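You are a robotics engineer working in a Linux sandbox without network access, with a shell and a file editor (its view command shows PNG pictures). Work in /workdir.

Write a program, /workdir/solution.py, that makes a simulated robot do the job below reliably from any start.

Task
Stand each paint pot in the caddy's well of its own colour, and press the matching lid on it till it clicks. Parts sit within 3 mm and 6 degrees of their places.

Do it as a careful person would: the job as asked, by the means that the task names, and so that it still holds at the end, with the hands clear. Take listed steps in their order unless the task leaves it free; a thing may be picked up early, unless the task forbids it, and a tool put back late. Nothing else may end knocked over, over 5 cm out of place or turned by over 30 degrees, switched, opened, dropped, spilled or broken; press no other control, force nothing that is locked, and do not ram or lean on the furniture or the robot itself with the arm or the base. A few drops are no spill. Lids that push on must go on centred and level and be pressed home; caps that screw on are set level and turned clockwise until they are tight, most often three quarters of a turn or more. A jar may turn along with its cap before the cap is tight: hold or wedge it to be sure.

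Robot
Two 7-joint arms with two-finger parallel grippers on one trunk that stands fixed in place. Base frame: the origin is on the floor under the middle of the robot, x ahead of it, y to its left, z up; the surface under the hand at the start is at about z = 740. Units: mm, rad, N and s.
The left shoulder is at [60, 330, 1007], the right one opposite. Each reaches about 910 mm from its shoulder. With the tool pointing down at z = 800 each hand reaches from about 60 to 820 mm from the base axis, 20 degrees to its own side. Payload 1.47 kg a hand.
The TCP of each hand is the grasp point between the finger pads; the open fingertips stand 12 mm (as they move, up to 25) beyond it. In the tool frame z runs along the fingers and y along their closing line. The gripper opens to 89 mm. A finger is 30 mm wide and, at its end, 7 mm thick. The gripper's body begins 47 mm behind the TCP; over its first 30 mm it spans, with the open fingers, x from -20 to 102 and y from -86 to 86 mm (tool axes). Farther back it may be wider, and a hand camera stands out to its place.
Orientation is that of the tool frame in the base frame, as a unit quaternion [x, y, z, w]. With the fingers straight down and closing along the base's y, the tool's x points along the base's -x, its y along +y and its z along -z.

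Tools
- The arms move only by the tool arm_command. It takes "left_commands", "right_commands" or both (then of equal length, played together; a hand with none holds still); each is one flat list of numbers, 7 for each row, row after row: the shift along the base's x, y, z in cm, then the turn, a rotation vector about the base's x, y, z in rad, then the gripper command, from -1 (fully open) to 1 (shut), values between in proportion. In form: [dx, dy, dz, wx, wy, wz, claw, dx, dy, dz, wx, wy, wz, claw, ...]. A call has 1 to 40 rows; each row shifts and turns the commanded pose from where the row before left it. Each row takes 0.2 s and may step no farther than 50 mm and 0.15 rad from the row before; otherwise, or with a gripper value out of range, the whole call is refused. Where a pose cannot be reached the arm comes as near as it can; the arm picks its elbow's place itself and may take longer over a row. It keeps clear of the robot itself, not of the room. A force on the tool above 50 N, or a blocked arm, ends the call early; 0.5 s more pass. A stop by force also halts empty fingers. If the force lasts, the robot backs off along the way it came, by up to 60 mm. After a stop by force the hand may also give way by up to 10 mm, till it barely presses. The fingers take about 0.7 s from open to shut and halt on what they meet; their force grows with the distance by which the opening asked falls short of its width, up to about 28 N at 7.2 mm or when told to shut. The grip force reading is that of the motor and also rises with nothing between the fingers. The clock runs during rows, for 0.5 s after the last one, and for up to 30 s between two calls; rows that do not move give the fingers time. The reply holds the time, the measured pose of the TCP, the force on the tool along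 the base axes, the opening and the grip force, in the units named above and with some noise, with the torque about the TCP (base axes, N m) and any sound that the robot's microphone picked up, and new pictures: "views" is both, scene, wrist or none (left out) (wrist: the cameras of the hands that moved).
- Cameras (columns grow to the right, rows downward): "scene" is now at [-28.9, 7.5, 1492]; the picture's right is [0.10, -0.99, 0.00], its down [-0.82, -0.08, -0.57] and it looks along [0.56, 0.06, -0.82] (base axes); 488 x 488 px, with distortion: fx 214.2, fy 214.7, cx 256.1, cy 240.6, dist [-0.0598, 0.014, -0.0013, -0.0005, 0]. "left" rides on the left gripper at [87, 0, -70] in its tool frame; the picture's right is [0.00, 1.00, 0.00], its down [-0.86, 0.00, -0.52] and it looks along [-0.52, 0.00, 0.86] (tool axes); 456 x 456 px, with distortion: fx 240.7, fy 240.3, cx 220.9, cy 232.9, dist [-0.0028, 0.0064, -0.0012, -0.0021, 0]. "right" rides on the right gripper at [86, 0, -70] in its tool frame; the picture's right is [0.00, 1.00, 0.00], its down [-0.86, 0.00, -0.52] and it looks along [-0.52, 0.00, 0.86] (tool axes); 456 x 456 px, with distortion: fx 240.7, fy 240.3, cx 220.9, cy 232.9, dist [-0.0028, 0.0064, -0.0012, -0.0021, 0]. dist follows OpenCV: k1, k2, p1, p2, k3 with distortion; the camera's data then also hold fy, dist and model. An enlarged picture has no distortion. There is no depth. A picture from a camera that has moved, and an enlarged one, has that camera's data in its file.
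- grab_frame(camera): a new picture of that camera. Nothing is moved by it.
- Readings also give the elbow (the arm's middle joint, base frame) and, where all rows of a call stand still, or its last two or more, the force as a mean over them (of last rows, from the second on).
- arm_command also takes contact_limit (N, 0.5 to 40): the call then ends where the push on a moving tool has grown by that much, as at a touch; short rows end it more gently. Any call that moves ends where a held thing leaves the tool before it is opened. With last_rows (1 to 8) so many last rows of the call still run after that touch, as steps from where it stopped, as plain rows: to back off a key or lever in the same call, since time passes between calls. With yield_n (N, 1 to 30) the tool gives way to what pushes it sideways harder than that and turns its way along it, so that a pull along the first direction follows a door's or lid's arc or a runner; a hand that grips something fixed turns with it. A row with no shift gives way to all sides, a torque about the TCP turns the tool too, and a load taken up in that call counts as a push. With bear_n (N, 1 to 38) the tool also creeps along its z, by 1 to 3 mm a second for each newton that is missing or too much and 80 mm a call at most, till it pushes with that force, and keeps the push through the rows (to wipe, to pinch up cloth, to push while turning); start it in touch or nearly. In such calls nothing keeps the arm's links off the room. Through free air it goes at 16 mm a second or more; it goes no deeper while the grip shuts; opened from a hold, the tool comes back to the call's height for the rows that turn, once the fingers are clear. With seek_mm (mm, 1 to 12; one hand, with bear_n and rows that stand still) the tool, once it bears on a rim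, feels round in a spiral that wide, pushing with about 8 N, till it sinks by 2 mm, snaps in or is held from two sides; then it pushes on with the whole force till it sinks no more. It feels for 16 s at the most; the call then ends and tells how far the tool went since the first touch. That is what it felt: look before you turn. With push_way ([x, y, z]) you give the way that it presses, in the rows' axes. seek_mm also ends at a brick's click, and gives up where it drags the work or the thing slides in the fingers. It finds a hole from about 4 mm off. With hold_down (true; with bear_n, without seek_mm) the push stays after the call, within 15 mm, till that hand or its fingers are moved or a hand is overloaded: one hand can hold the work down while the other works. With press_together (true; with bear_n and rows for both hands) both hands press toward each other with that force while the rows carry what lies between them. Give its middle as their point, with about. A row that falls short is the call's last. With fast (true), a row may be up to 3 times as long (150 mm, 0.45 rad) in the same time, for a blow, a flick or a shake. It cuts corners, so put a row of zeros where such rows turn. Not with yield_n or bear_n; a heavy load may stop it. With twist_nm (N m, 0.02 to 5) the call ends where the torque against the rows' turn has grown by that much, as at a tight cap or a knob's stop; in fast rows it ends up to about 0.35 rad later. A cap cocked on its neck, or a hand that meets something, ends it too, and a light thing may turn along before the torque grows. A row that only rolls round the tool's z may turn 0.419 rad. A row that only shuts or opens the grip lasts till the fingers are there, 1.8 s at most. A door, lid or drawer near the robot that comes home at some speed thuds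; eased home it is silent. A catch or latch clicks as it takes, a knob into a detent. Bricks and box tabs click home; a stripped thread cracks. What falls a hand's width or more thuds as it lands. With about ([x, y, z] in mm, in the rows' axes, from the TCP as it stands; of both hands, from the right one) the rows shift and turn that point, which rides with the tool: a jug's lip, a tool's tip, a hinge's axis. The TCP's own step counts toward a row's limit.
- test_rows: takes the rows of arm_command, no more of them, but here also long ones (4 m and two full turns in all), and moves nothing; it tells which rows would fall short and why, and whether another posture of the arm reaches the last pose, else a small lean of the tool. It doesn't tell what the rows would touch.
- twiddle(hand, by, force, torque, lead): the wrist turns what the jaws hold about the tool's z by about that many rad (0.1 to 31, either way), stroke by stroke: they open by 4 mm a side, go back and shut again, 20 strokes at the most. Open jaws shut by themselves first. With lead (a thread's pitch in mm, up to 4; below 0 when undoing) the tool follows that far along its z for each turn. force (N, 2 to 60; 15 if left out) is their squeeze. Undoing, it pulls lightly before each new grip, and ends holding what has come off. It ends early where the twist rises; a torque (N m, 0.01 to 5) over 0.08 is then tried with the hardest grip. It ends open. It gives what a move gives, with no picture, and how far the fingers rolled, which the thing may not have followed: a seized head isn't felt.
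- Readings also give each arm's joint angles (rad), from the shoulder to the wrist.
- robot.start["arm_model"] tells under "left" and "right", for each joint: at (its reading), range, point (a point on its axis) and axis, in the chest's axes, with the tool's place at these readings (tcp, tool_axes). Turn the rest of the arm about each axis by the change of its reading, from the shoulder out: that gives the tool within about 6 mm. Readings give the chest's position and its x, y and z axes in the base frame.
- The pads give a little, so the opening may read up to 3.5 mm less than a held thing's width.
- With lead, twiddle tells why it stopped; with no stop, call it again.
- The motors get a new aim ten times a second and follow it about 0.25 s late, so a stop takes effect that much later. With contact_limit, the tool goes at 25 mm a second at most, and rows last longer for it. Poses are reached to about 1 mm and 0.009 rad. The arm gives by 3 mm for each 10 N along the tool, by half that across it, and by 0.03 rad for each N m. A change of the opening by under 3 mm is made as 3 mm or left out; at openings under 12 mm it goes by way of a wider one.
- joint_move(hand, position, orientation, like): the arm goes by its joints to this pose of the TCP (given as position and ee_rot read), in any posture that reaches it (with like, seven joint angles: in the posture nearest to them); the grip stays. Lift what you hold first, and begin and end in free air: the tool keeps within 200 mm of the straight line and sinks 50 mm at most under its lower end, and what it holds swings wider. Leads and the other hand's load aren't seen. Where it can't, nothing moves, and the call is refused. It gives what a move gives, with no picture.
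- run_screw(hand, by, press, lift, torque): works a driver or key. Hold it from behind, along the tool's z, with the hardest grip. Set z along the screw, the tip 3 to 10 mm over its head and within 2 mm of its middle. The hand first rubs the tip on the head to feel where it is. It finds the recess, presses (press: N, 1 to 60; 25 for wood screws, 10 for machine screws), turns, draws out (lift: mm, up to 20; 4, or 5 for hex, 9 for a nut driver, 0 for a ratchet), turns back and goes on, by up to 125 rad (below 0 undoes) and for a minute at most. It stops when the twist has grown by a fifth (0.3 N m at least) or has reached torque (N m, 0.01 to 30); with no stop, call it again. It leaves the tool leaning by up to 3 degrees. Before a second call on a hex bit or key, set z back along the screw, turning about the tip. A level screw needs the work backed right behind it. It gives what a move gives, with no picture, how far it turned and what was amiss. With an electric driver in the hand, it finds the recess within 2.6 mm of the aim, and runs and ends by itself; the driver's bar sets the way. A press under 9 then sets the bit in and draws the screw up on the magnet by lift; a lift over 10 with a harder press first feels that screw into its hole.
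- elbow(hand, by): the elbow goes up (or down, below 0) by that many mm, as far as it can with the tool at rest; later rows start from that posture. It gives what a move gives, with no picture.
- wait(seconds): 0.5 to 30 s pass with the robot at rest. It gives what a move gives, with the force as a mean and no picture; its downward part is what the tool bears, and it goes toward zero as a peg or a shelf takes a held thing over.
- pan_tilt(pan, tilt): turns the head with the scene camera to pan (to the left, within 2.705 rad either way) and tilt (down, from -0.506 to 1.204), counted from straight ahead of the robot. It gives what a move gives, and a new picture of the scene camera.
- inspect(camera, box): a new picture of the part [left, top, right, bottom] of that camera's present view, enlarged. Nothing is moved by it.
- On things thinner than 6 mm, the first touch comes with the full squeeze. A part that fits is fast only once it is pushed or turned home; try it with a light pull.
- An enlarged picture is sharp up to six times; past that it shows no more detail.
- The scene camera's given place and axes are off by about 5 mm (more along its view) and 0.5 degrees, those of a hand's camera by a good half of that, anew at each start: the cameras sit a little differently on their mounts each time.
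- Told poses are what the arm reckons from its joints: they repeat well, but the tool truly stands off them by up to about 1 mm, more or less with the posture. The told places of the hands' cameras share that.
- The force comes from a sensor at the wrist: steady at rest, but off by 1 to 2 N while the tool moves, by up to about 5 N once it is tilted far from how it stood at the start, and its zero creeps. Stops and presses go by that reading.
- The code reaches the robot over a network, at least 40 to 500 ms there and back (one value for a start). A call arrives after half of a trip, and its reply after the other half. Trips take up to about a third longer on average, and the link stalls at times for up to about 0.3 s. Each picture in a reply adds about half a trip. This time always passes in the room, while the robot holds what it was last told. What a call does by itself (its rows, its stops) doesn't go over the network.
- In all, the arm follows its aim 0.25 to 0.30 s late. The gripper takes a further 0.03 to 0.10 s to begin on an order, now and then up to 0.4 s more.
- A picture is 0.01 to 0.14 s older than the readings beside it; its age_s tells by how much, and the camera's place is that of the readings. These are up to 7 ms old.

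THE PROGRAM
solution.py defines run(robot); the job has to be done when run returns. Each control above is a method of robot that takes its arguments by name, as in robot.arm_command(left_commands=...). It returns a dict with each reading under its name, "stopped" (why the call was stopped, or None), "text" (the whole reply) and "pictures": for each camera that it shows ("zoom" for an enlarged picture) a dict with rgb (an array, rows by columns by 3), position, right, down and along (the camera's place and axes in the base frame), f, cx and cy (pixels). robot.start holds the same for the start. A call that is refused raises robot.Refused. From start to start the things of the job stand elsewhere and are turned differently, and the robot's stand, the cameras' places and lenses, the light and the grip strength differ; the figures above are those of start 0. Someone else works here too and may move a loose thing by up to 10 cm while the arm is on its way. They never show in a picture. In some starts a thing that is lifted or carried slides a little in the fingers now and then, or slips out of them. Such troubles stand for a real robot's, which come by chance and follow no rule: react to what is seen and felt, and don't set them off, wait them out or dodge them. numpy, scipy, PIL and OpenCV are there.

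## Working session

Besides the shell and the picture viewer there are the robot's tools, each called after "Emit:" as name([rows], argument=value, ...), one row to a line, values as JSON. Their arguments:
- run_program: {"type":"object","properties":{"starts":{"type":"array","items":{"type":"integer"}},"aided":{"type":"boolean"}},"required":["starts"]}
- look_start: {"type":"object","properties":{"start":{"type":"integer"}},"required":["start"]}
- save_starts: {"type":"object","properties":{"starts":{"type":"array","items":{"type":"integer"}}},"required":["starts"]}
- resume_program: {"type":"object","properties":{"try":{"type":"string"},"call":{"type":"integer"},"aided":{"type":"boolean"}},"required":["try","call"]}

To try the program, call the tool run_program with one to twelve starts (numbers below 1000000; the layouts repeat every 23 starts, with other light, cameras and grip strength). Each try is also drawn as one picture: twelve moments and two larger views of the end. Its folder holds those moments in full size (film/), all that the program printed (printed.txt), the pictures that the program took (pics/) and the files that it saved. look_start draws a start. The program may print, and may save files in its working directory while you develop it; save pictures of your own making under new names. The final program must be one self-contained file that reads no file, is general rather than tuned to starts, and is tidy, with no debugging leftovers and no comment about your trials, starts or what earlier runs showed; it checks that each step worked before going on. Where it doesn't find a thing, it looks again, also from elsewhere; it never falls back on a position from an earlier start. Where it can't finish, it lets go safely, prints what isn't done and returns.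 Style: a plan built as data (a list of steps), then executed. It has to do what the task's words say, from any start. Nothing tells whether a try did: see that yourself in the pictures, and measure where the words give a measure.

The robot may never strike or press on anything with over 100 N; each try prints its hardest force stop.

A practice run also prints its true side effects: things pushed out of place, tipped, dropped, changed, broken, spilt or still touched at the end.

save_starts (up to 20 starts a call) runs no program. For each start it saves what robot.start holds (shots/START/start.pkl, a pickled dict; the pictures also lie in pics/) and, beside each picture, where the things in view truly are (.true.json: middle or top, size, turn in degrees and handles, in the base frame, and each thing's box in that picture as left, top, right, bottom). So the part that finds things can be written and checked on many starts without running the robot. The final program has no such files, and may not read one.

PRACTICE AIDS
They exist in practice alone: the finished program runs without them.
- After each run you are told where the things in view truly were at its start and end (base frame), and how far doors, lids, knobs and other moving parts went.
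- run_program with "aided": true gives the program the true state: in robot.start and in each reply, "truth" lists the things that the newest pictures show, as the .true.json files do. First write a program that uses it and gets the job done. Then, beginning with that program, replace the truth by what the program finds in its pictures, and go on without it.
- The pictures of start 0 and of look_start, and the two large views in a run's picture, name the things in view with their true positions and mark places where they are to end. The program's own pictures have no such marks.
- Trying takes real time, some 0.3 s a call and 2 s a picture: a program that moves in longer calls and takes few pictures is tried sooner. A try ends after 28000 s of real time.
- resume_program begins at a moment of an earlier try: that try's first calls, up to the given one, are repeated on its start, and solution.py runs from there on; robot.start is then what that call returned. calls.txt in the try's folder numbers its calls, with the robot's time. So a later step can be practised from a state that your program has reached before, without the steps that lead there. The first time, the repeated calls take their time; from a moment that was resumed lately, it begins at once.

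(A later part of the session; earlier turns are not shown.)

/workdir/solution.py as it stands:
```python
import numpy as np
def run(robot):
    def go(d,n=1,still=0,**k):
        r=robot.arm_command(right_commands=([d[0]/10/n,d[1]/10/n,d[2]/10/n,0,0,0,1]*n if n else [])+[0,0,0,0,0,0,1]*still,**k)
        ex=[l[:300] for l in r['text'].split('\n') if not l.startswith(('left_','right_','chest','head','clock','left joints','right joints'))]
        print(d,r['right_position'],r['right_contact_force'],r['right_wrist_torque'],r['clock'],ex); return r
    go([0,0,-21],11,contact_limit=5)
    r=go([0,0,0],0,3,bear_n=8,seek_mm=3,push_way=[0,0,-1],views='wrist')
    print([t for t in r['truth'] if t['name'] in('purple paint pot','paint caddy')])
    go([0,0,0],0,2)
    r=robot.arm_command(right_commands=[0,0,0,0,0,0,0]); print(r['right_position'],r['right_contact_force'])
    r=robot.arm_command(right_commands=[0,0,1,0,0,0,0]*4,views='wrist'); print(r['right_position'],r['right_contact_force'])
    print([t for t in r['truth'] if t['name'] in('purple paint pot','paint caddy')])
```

View /workdir/m.png

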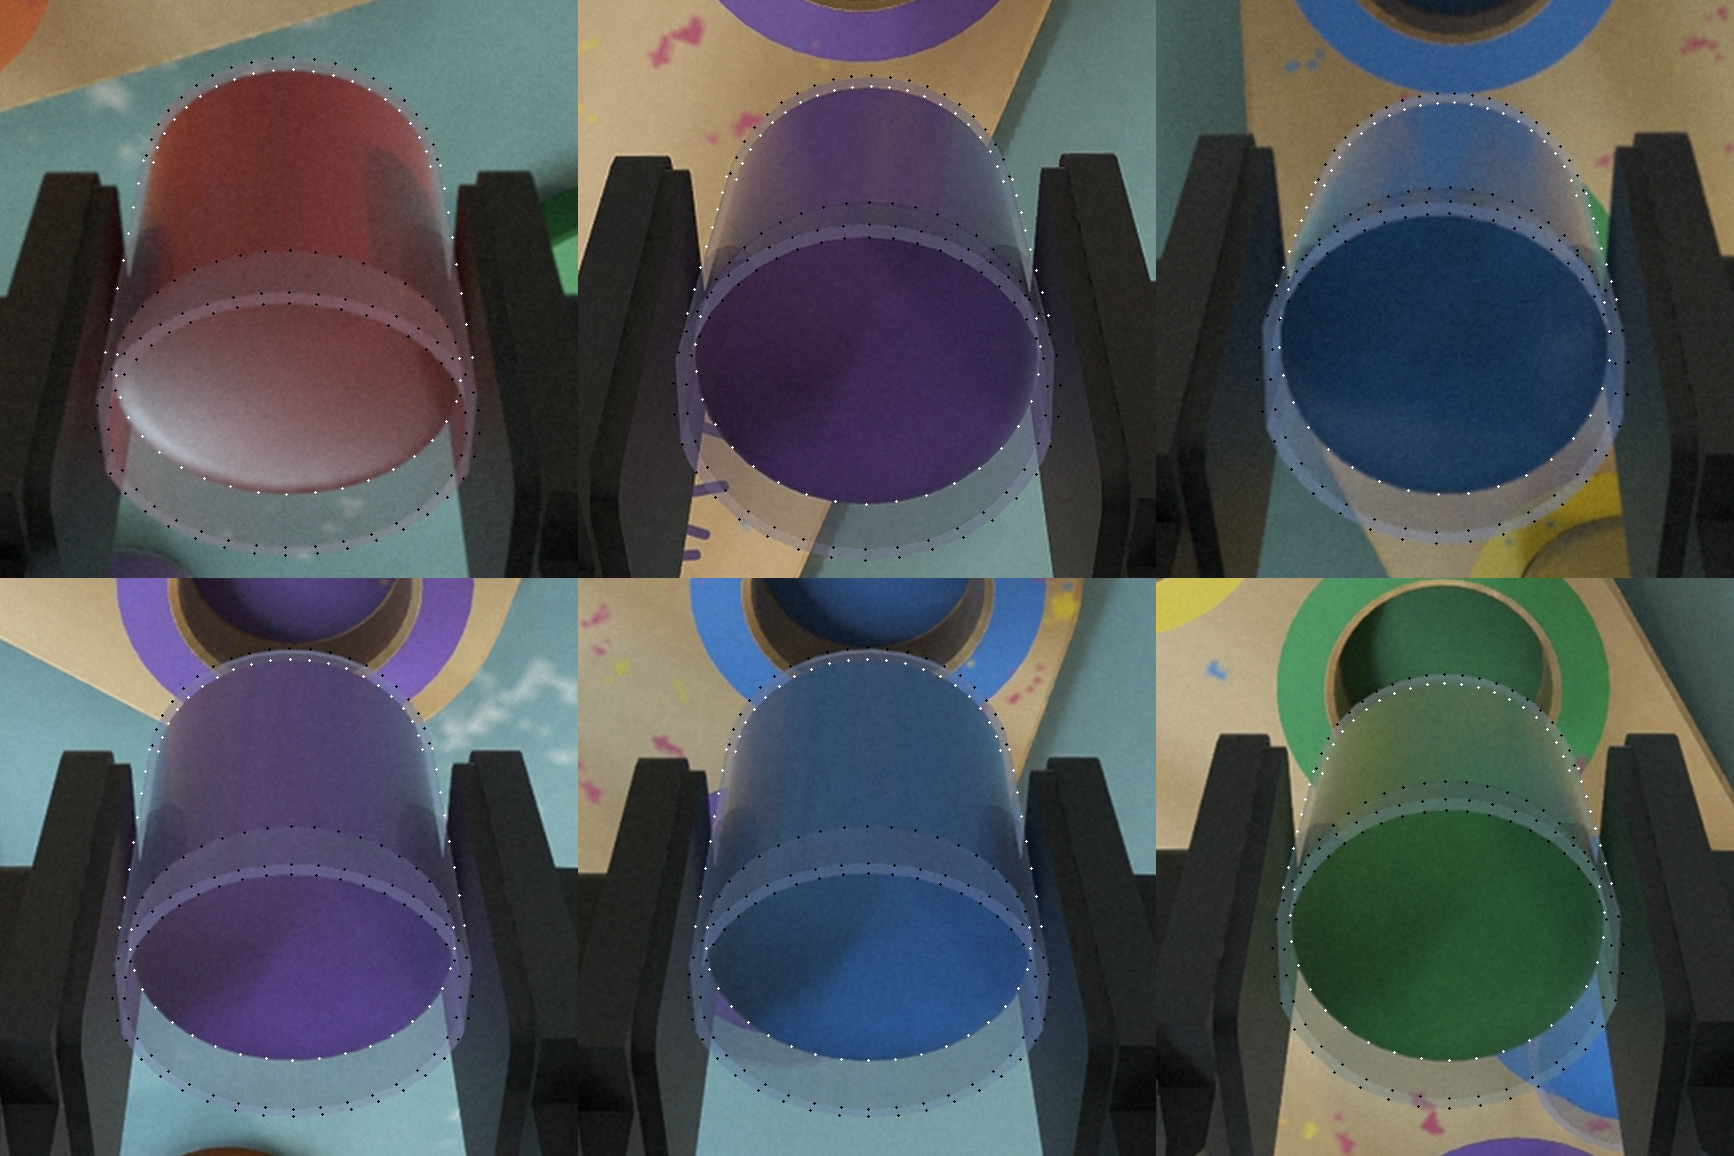

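```bash
cd /workdir; ls; wc -l src/*.py; cat mk.sh; cat src/a_head.py src/b_view.py
```

```text
cal.pkl
cal.py
colstat.py
dev_hook.py
dev_survey.py
devlib.py
dv.py
held.py
lay.py
m.png
m0.png
m1.png
mk.sh
mont.py
p2.py
pbase.py
pics
proto.py
runs
shots
solution.py
src
start0
summ.py
t1.py
t10.py
t2.py
t3.py
t4.py
t5.py
t6.py
t7.py
t8.py
t9.py
   16 src/a_head.py
  254 src/b_view.py
  108 src/c_part.py
   32 src/d_hand.py
  151 src/e_arm.py
   59 src/f_room.py
  288 src/g_job.py
  908 total
#!/bin/bash
cd /workdir; cat src/[a-z]_*.py "$@" > solution.py; python -c "import ast;ast.parse(open('solution.py').read())"; wc -l solution.py
"""Stand six paint pots in the caddy's wells of their colours and press their lids on.

The head camera finds things roughly; a hand camera, trued on the caddy's rings, measures
them before each grasp and each placing.  Units: mm, rad, N; base frame unless said otherwise.
"""
from collections import namedtuple
from copy import copy

import cv2
import numpy as np
from scipy.optimize import least_squares
from scipy.spatial.transform import Rotation

UP = np.array([0.0, 0.0, 1.0])
DEG = np.pi / 180

# ----------------------------------------------------------------------------- the kit

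TABLE = 740.0

# Middles of the wells in the caddy's own frame.
WELLS = {"red": (-111.4, -43.8), "orange": (-89.5, 17.9), "yellow": (-32.8, 43.8),
         "green": (32.8, 43.8), "blue": (89.5, 17.9), "purple": (111.4, -43.8)}
RING = 27.55           # outer radius of the painted ring round a well
CADDY_TOP = TABLE + 26.0
CADDY_MARGIN = 34.0    # the caddy's edge runs this far outside the wells' middles

# Circles are (radius, height above the part's middle).  foot and head end the coloured body;
# rims are the edges of a pot's clear mouth, or the step in a lid's top.
Shape = namedtuple("Shape", "radius height foot head rims")
SHAPES = {"pot": Shape(18.0, 38.0, (16.6, -17.5), (16.6, 12.6), [(16.5, 19.0), (17.6, 19.0), (17.7, -18.7)]),
          "lid": Shape(21.4, 12.0, (20.7, -6.3), (20.95, 5.35), [(18.0, 5.9)])}
SEAT_HEIGHT = {"pot": 5.0, "lid": 23.0}   # a placed part's middle above the caddy's top
ENTRY = {"pot": 14.0, "lid": 7.0}         # how far it slides into the well, or over the pot
GRIP_RISE = {"pot": 17.0, "lid": 2.0}     # the fingertips stay this far above its foot
CONVINCING = {"pot": 0.8, "lid": 0.95}    # the least score of a true sighting
CARRY_FLOOR = TABLE + 64.0                # hands and loads travel above this height

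Sighting = namedtuple("Sighting", "middle axis score")


class Part(namedtuple("Part", "colour kind")):
    def __str__(self):
        return f"the {self.colour} {self.kind}"

    @property
    def shape(self):
        return SHAPES[self.kind]

    @property
    def width(self):
        return 2 * self.shape.radius

# Log chroma with the table top at zero: each paint as seen bare and through a pot's wall.
PAINTS = {"red": ((0.89, 0.60), (0.52, 0.26)), "orange": ((0.58, 1.02), (0.46, 0.46)),
          "yellow": ((0.25, 1.15), (0.235, 0.60)), "green": ((-0.29, 0.29), (-0.11, 0.14)),
          "blue": ((-0.25, -0.48), (-0.08, -0.28)), "purple": ((0.39, -0.29), (0.26, -0.14))}
BACKGROUNDS = {"table": (0.0, 0.0), "wood": (0.27, 0.43), "grey": (0.17, 0.11)}
TABLE_TINT = (-0.17, -0.10)   # the table top's own log chroma under white light


def unit(v):
    return v / np.maximum(np.linalg.norm(v, axis=-1, keepdims=True), 1e-9)


def heading(angle):
    return np.stack([np.cos(angle), np.sin(angle), 0 * angle], -1)


def spin(angle):
    return Rotation.from_rotvec(angle * UP).as_matrix()


class Caddy(namedtuple("Caddy", "x y yaw")):
    """Where the caddy stands: its middle and its turn."""

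    def place(self, local):
        """Points of the caddy's top face in the base frame."""
        return np.asarray(local) @ spin(self.yaw)[:, :2].T + (self.x, self.y, CADDY_TOP)

    def well(self, colour):
        return self.place(WELLS[colour])

    def distance(self, points):
        """How far points lie outside the caddy's outline, seen from above (below 0: inside)."""
        local = (np.asarray(points)[..., :2] - self[:2]) @ spin(self.yaw)[:2, :2]
        normals = heading(np.arange(36) * 10 * DEG)[:, :2]
        extent = (np.array(list(WELLS.values())) @ normals.T).max(0) + CADDY_MARGIN
        return (local @ normals.T - extent).max(-1)


# ----------------------------------------------------------------------------- pictures

def sample(image, pixels):
    """Values of an image at pixel positions; zero outside it."""
    flat = np.asarray(pixels, np.float32).reshape(-1, 2)
    rows = np.resize(flat, (len(flat) // 512 + 1, 512, 2))
    values = cv2.remap(image, rows, None, cv2.INTER_LINEAR)
    return values.reshape((-1,) + image.shape[2:])[:len(flat)].reshape(
        np.shape(pixels)[:-1] + image.shape[2:])


def chroma_of(rgb):
    r, g, b = np.moveaxis(np.log(rgb + 12), -1, 0)
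    return np.stack([(r - g) / 2 ** 0.5, (r + g - 2 * b) / 6 ** 0.5], -1).astype(np.float32)


def table_tint(picture):
    """The log chroma that the table top has in this camera and this light."""
    rgb = cv2.blur(picture["rgb"].astype(np.float32), (5, 5))[::3, ::3]
    chroma = chroma_of(rgb[rgb.max(-1) > 60])
    tint = np.array(TABLE_TINT)
    for reach in (0.13, 0.1, 0.06):
        near = chroma[np.linalg.norm((chroma - tint) * (1.5, 1), axis=1) < reach]
        if len(near) > 100:
            tint = np.median(near, axis=0)
    return tint


class View:
    """A picture with its camera.  mount (shift and turn, camera axes) corrects the told pose."""

    def __init__(self, picture, tint, mount=np.zeros(6), blur=0.8):
        self.picture = picture
        self.set_mount(mount)
        self.rgb = cv2.GaussianBlur(picture["rgb"].astype(np.float32), (0, 0), blur)
        self.size = self.rgb.shape[1]
        self.chroma = chroma_of(self.rgb) - np.float32(tint)
        self.open = np.ones(self.rgb.shape[:2], np.float32)   # 0 where blanked out
        self.masks = self.classify()
        dx, dy = (cv2.Sobel(self.rgb, -1, *order) / 8 for order in ((1, 0), (0, 1)))
        self.edges = np.dstack([(dx * dx - dy * dy).sum(-1), 2 * (dx * dy).sum(-1)])

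    def set_mount(self, mount):
        axes = np.array([self.picture[k] for k in ("right", "down", "along")], float)
        self.eye = self.picture["position"] + mount[:3] @ axes
        self.axes = Rotation.from_rotvec(mount[3:]).as_matrix() @ axes

    def classify(self):
        """For each paint and background, the pixels that are nearest to it in colour."""
        gaps = {}
        for name, (bare, veiled) in PAINTS.items():
            span = np.float32(bare) - np.float32(veiled)
            rel = self.chroma - np.float32(veiled)
            part = np.clip(rel @ span / (span @ span), 0, 1.6)
            gaps[name] = np.linalg.norm(rel - part[..., None] * span, axis=-1)
        for name, chroma in BACKGROUNDS.items():
            gaps[name] = np.linalg.norm(self.chroma - np.float32(chroma), axis=-1)
        nearest = np.argmin(list(gaps.values()), axis=0)
        nearest[self.rgb.max(-1) < 25] = -1
        return {name: cv2.GaussianBlur(np.float32(nearest == k), (0, 0), 0.8)
                for k, name in enumerate(gaps)}

    def project(self, points):
        cam = self.picture
        local = (points - self.eye) @ self.axes.T
        depth = np.maximum(local[..., 2], 1.0)
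        x, y = local[..., 0] / depth, local[..., 1] / depth
        if "dist" in cam:
            k1, k2, p1, p2, k3 = cam["dist"]
            rr = np.minimum(x * x + y * y, 4.0)
            gain = 1 + rr * (k1 + rr * (k2 + rr * k3))
            x, y = (x * gain + 2 * p1 * x * y + p2 * (rr + 2 * x * x),
                    y * gain + 2 * p2 * x * y + p1 * (rr + 2 * y * y))
        pixels = np.stack([cam["f"] * x + cam["cx"], cam.get("fy", cam["f"]) * y + cam["cy"]], -1)
        return np.clip(pixels, -5000, 5000)

    def box_round(self, pixel, half):
        middle = np.clip(pixel, half, self.size - half)
        return np.r_[middle - half, middle + half].astype(int).tolist()

    def without(self, bodies):
        """This view, with what lies behind convex bodies (given by their corners) blanked out."""
        view = copy(self)
        view.open = self.open.copy()
        for corners in bodies:
            hull = cv2.convexHull(self.project(corners).round().astype(np.int32))
            cv2.fillConvexPoly(view.open, hull, 0.0)
        return view


def plane_grid(low, high, height, step):
    xs, ys = (np.arange(a, b, step) for a, b in zip(low, high))
    return np.stack(np.meshgrid(xs, ys, [height], indexing="ij"), -1)[:, :, 0]


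def seen_from_above(views, grid, name):
    """Where the views show this paint or background, laid out on a level grid."""
    pixels = [view.project(grid) for view in views]
    return np.max([sample(v.masks[name] * v.open, p) for v, p in zip(views, pixels)], 0)


# ----------------------------------------------------------------------------- finding the caddy

def spot_caddy(views, low, high):
    """Best match of the six rings with the caddy's middle within a box of the table."""
    step, edge = 3.0, 44
    grid = plane_grid(np.subtract(low, edge * step), np.add(high, edge * step), CADDY_TOP, step)
    rows, columns = np.subtract(grid.shape[:2], 2 * edge)
    radius = np.hypot(*np.meshgrid(*[np.arange(-12, 13) * step] * 2))

    def matched(name, inner, outer):
        band = np.float32((radius > inner) & (radius < outer))
        return cv2.filter2D(seen_from_above(views, grid, name), -1, band / band.sum())

    surround = np.minimum(matched("wood", RING + 1, CADDY_MARGIN) * 3, 1)
    rings = {colour: matched(colour, 20, RING) * surround for colour in WELLS}
    matches = []
    for yaw in np.arange(180) * 2 * DEG:
        total = 0
        for colour, ring in rings.items():
            i, j = edge + np.round(spin(yaw)[:2, :2] @ WELLS[colour] / step).astype(int)
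            total = total + ring[i:i + rows, j:j + columns]
        i, j = np.unravel_index(total.argmax(), total.shape)
        matches.append((total[i, j], Caddy(*grid[i + edge, j + edge, :2], yaw)))
    return max(matches)[1]


def ring_edges(view, caddy, window):
    """Rings' outer edges near where this caddy has them: (points on the caddy, pixels, normals)."""
    outward = heading(np.arange(72) * 5 * DEG)[:, :2]
    offsets = np.linspace(-window, window, int(8 * window) + 1)
    found = []
    for colour, middle in WELLS.items():
        local = middle + RING * outward
        here = view.project(caddy.place(local))
        normal = unit(np.roll(here, -1, 0) - np.roll(here, 1, 0)) @ [[0, 1], [-1, 0]]
        rays = local[:, None] + offsets[:, None] * outward[:, None]
        inner, outer = (view.project(caddy.place(rays + gap * outward[:, None]))
                        for gap in (-0.8, 0.8))
        toward = np.subtract(PAINTS[colour][0], BACKGROUNDS["wood"])
        rise = (sample(view.chroma, inner) - sample(view.chroma, outer)) @ toward / (toward @ toward)
        rise *= sample(view.open, inner) * sample(view.open, outer) > 0.99
        peak = rise.argmax(1)
        weight = np.maximum(rise - 0.6 * rise.max(1, keepdims=True), 0) + 1e-9
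        weight *= abs(offsets - offsets[peak][:, None]) < 1.5
        offset = weight @ offsets / weight.sum(1)
        edge = view.project(caddy.place(local + offset[:, None] * outward))
        beyond = view.project(caddy.place(local + (offset[:, None] + 2) * outward))
        good = ((rise.max(1) > 0.15) & (abs(offsets[peak]) < window - 0.3)
                & (sample(view.masks["wood"], beyond) > 0.3))
        found.append(np.hstack([local, edge, normal])[good])
    return np.hsplit(np.vstack(found), 3)


def fit_caddy(views, caddy, true_mount=False):
    """Fit the rings' edges, and with true_mount the camera's mount as well.

    Returns the caddy, the mount and the number of edge points that agree with both.
    """
    start = np.r_[caddy, np.zeros(6 if true_mount else 0)]
    spread = np.array([50, 50, 1, 3, 3, 3, 0.006, 0.006, 0.006])[:len(start)]

    def misses(x, edges):
        rows = []
        for view, (local, pixels, normals) in zip(views, edges):
            if true_mount:
                view.set_mount(x[3:])
            rows.append(((view.project(Caddy(*x[:3]).place(local)) - pixels) * normals).sum(1))
        return np.concatenate(rows)

    x = start
    for window in (8, 4, 2, 2):
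        edges = [ring_edges(view, Caddy(*x[:3]), window) for view in views]
        x = least_squares(lambda x: np.r_[misses(x, edges), 0.5 * (x - start) / spread], x,
                          loss="soft_l1", f_scale=window / 6, x_scale=spread).x
        agree = int((abs(misses(x, edges)) < 1.0).sum())
    return Caddy(*x[:3]), x[3:], agree
```

```bash
cd /workdir; cat src/c_part.py src/d_hand.py src/e_arm.py
```

```text
# ----------------------------------------------------------------------------- finding pots and lids

def contours(eye, shape, middle, axis):
    """The lines that a part shows in a batch of poses: (points, is outline, is seen) for each."""
    toward = eye - middle
    rise = (toward * axis).sum(-1)
    front = toward - rise[:, None] * axis
    limit = np.arccos(shape.radius / np.maximum(np.linalg.norm(front, axis=-1), shape.radius + 0.1))
    front = unit(front + 1e-7)
    side = np.cross(axis, front)

    def on_wall(radius, height, angle):
        return (middle[:, None] + np.atleast_1d(height)[:, None] * axis[:, None]
                + radius * (np.cos(angle)[..., None] * front[:, None]
                            + np.sin(angle)[..., None] * side[:, None]))

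    steps = np.linspace(-1, 1, 21)
    near, far = limit[:, None] * steps, np.pi + (np.pi - limit[:, None]) * steps
    always = np.ones(len(middle), bool)
    heights = np.linspace(shape.foot[1], shape.head[1], 8)
    lines = [(on_wall(shape.radius, heights, sign * limit[:, None]), always, always)
             for sign in (-1, 1)]
    for end, facing in ((shape.foot, rise < shape.foot[1]), (shape.head, rise > shape.head[1])):
        lines += [(on_wall(*end, near), ~facing, always), (on_wall(*end, far), facing, facing)]
    for radius, height in shape.rims:
        facing = (rise - height) * height > 0
        lines += [(on_wall(radius, height, near), ~always, facing | (radius > shape.head[0] - 1)),
                  (on_wall(radius, height, far), ~always, facing)]
    return lines


def match(view, part, middle, axis):
    """How well a view shows the part in each pose: (edges on its lines, its colour inside alone)."""
    mask = view.masks[part.colour]
    starts, ends, outline, seen = [], [], [], []
    for points, is_outline, is_seen in contours(view.eye, part.shape, middle, axis):
        pixels = view.project(points)
        starts.append(pixels[:, :-1])
        ends.append(pixels[:, 1:])
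        outline.append(np.repeat(is_outline[:, None], points.shape[1] - 1, 1))
        seen.append(np.repeat(is_seen[:, None], points.shape[1] - 1, 1))
    starts, ends, outline, seen = (np.hstack(a) for a in (starts, ends, outline, seen))
    here, length = (starts + ends) / 2, np.linalg.norm(ends - starts, axis=-1) * seen
    normal = unit(ends - starts) @ [[0, 1], [-1, 0]]
    normal *= np.sign(((here - view.project(middle)[:, None]) * normal).sum(-1, keepdims=True))
    weight = length * sample(view.open, here)

    edges = sample(view.edges, here)
    across = (edges[..., 0] * (normal[..., 0] ** 2 - normal[..., 1] ** 2)
              + edges[..., 1] * 2 * normal[..., 0] * normal[..., 1])
    strength = np.sign(across) * (1 - 6 / (np.sqrt(abs(across)) + 6))
    gap = normal * (2.5 * view.picture["f"] / np.linalg.norm(middle - view.eye, axis=-1))[:, None, None]
    contrast = sample(mask, here - gap) - sample(mask, here + gap)

    def mean(values, among):
        total = np.maximum((weight * among).sum(1), 0.6 * (length * among).sum(1))
        return (values * weight * among).sum(1) / np.maximum(total, 1e-6)

    return mean(strength, seen), mean(contrast, outline)


def fit_part(views, part, pose_of, spread, colour_weight=0.5, pull=0.0):
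    """Search pose_of(parameters) round zero for the pose that the views show best."""
    rng = np.random.default_rng(0)
    count = 30 * len(spread) ** 2
    best, cover = np.zeros(len(spread)), np.diag(np.square(spread))
    for _ in range(4 + 2 * len(spread)):
        tried = np.vstack([best, rng.multivariate_normal(best, cover, count)])
        middles, axes = pose_of(tried)
        edge, colour = np.mean([match(view, part, middles, axes) for view in views], 0)
        score = edge + colour_weight * colour
        order = np.argsort(pull * np.linalg.norm(tried / spread, axis=1) - score)
        elite = tried[order[:count // 12]]
        best = elite[0]
        cover = 0.15 * cover + 0.85 * (elite - best).T @ (elite - best) / len(elite)
    return Sighting(middles[order[0]], axes[order[0]], score[order[0]])


def standing_near(middle):
    return lambda x: (middle + np.pad(x, ((0, 0), (0, 1))), np.tile(UP, (len(x), 1)))


def gripped_near(middle, axis, tool):
    """Poses that the flat pads allow: shifted, and turned about the closing line."""
    def pose_of(x):
        return middle + x[:, :3] @ tool.T, Rotation.from_rotvec(x[:, 3:] * tool[:, 1]).apply(axis)
    return pose_of


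def patches(views, colour, height, low, high):
    """Middles of the part-sized patches of a colour that have some table top round them."""
    grid = plane_grid(low, high, height, 3.0)
    paint = cv2.GaussianBlur(seen_from_above(views, grid, colour), (0, 0), 3)
    table = cv2.GaussianBlur(seen_from_above(views, grid, "table"), (0, 0), 8)
    return grid[(paint == cv2.dilate(paint, np.ones((11, 11)))) & (paint > 0.4) & (table > 0.08)]


def most_central(views, point):
    return min(views, key=lambda view: abs(view.project(point) - view.size / 2).max())


def hull_of(part, middle, axis=UP, margin=1.5):
    """Corners of a body that holds the part."""
    shape = part.shape
    across = np.linalg.svd([axis])[2][1:]
    circle = (shape.radius + margin) * heading(np.arange(16) * np.pi / 8)[:, :2] @ across
    return np.vstack([middle + circle + end * (shape.height / 2 + margin) * axis for end in (-1, 1)])

# ----------------------------------------------------------------------------- the hand's shape

def reach_of_fingers(width):
    """How far the fingertips stand beyond the TCP at this opening."""
    return np.interp(width, [0, 18, 31, 44.5, 53, 61, 75, 89],
                     [24.3, 25.2, 24.8, 23.7, 22.5, 21.0, 17.5, 12.3])


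def hand_bodies(width):
    """Corners of convex bodies, in the tool frame, that hold the camera, wrist, palm and fingers."""
    tip, half = reach_of_fingers(width), width / 2

    def plate(z, x, y):
        return [(a, b, z) for a in x for b in y]

    bodies = [plate(-65, (70, 110), (-25, 25)) + plate(-105, (70, 110), (-25, 25)),
              plate(-82, (-60, 72), (-50, 50)) + plate(-150, (-60, 72), (-50, 50)),
              plate(-47, (-25, 37), (-50, 50)) + plate(-82, (-25, 37), (-50, 50))]
    for side in (-1, 1):
        def section(back, across, thick):
            return plate(tip - back, (-across, across), (side * half, side * (half + thick)))
        bodies += [section(0, 15, 7) + section(9, 15, 13) + section(42, 15, 14),
                   section(42, 17, 18) + section(72, 19, 48)]
    return [np.array(body, float) for body in bodies]


def hand_points(width):
    """Points spread over the hand, in the tool frame."""
    points = np.vstack([(share * body[:, None] + (1 - share) * body).reshape(-1, 3)
                        for body in hand_bodies(width) for share in (0.25, 0.5)])
    return points[np.unique(np.round(points / 8), axis=0, return_index=True)[1]]

# ----------------------------------------------------------------------------- the arms

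REST_JOINTS = [-0.5, -0.2, 0.0, 2.45, 0.0, 0.85, -0.5]


class Setback(Exception):
    """A step didn't go as planned and has to be begun again."""


class Pose(namedtuple("Pose", "position tool")):
    """The TCP and the tool's axes (columns)."""

    def shifted(self, shift):
        return Pose(self.position + shift, self.tool)

    def raised(self, rise):
        return self.shifted(rise * UP)

    def place(self, local):
        return local @ self.tool.T + self.position

    def local(self, points):
        return (points - self.position) @ self.tool


def lean(azimuth, tilt):
    """Tool axes: camera on the side of azimuth, fingers tilted that way from straight down."""
    return Rotation.from_euler("ZYX", [azimuth, -tilt, np.pi]).as_matrix()


class Hold(namedtuple("Hold", "middle axis")):
    """A part's middle and axis in the tool frame."""

    @classmethod
    def planned(cls, part, tilt):
        """The grip on an upright part with the fingers tilted so."""
        axis = np.array([np.sin(tilt), 0, -np.cos(tilt)])
        crossing = np.array([-np.clip(0.4 * tilt / DEG, -11, 11), 0, reach_of_fingers(part.width)])
        rise = GRIP_RISE[part.kind] + (15 - abs(crossing[0])) * abs(np.sin(tilt))
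        return cls(crossing + (part.shape.height / 2 - rise) * axis, axis)

    @property
    def tilt(self):
        """The tool's tilt at which the part is upright."""
        return np.arctan2(self.axis[0], -self.axis[2])

    def pose(self, middle, azimuth):
        """The tool's pose at which the part is upright, with its middle there."""
        tool = lean(azimuth, self.tilt)
        return Pose(middle - tool @ self.middle, tool)


class Arm:
    def __init__(self, robot, side):
        self.robot, self.side, self.reply = robot, side, robot.start
        self.shoulder = np.add(robot.start["chest position"], robot.start["arm_model"][side]["point"][0])
        self.opening = 89.0
        self.tint, self.mount = None, np.zeros(6)
        self.load = None       # (part, hold) while the hand holds something
        self.resting = False
        self.clicks = 0

    def reading(self, name):
        return np.array(self.reply[f"{self.side}_{name}"], float)

    @property
    def pose(self):
        return Pose(self.reading("position"), Rotation.from_quat(self.reading("ee_rot")).as_matrix())

    @property
    def rest(self):
        return Pose(self.shoulder * (1, 1.45, 1) + (270, 0, -57), lean(0, 0))

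    def facing(self, point):
        return np.arctan2(point[1] - self.shoulder[1], point[0] - self.shoulder[0])

    def reaches(self, pose):
        """Whether the wrist stays well inside the arm's range."""
        along = pose.tool[:, 2]
        span = self.shoulder - (pose.position - 247 * along)
        axial = span @ along
        return 230 < np.hypot(axial, np.linalg.norm(span - axial * along) - 76) < 625

    def move(self, *poses, opening=None, step=45.0, still=0, **options):
        """Go through the poses in straight lines; tells whether no stop ended the move early."""
        self.opening = self.opening if opening is None else opening
        claw = 1 - 2 * self.opening / 89
        rows, last = [], self.pose
        for pose in poses:
            shift = pose.position - last.position
            turn = Rotation.from_matrix(pose.tool @ last.tool.T).as_rotvec()
            count = int(max(np.linalg.norm(shift) / step, np.linalg.norm(turn) / 0.14)) + 1
            rows += [[*shift / count / 10, *turn / count, claw]] * count
            last = pose
        rows += [[0] * 6 + [claw]] * max(still, not rows)
        for first in range(0, len(rows), 40):
            commands = {f"{self.side}_commands": np.ravel(rows[first:first + 40]).tolist()}
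            self.reply = self.robot.arm_command(**commands, **options)
            self.resting = False
            self.clicks += any(sound in self.reply["text"] for sound in ("heard: snap", "heard: click"))
            if self.load and self.reading("width") < self.load[0].width - 8:
                part, self.load = self.load[0], None
                raise Setback(f"{part} slipped out of the fingers")
            if self.reply["stopped"]:
                return False
        return True

    def go(self, *poses, **options):
        """Move through free air, and make sure of getting there."""
        for _ in range(4):
            if not self.move(*poses, **options):
                raise Setback(f"the {self.side} arm was stopped: {self.reply['stopped']}")
            poses = poses[-1:]
            if np.linalg.norm(self.pose.position - poses[0].position) < 3:
                return
        raise Setback(f"the {self.side} arm fell short of its aim")

    def rise(self, floor=CARRY_FLOOR):
        """Go straight up till the hand and its load are above a height."""
        lack = floor - self.pose.place(self.points())[:, 2].min()
        if lack > 1:
            self.go(self.pose.raised(lack), step=15)

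    def points(self):
        """Points on the hand and its load, in the tool frame."""
        if self.load:
            part, hold = self.load
            return np.vstack([hand_points(part.width), hull_of(part, *hold, 0)])
        return hand_points(self.opening)

    def view_of(self, picture, blur=0.8):
        if self.tint is None:
            self.tint = table_tint(picture)
        body = [self.pose.place(corners) for corners in hand_bodies(self.reading("width"))[2:]]
        return View(picture, self.tint, self.mount, blur).without(body)

    def look(self):
        """A picture from the hand's camera, taken at rest."""
        self.move(still=2, views="wrist")
        return self.view_of(self.reply["pictures"][self.side])

    def check_hold(self, view):
        """Measure anew how the load lies in the fingers."""
        part, hold = self.load
        middle, axis = self.pose.place(hold.middle), self.pose.tool @ hold.axis
        zoom = self.robot.inspect(camera=self.side, box=view.box_round(view.project(middle), 80))
        seen = fit_part([self.view_of(zoom["pictures"]["zoom"], blur=1.5)], part,
                        gripped_near(middle, axis, self.pose.tool), [3, 1, 3, 0.04], 0.2, pull=0.01)
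        self.load = part, Hold(self.pose.local(seen.middle), seen.axis @ self.pose.tool)
        return seen
```

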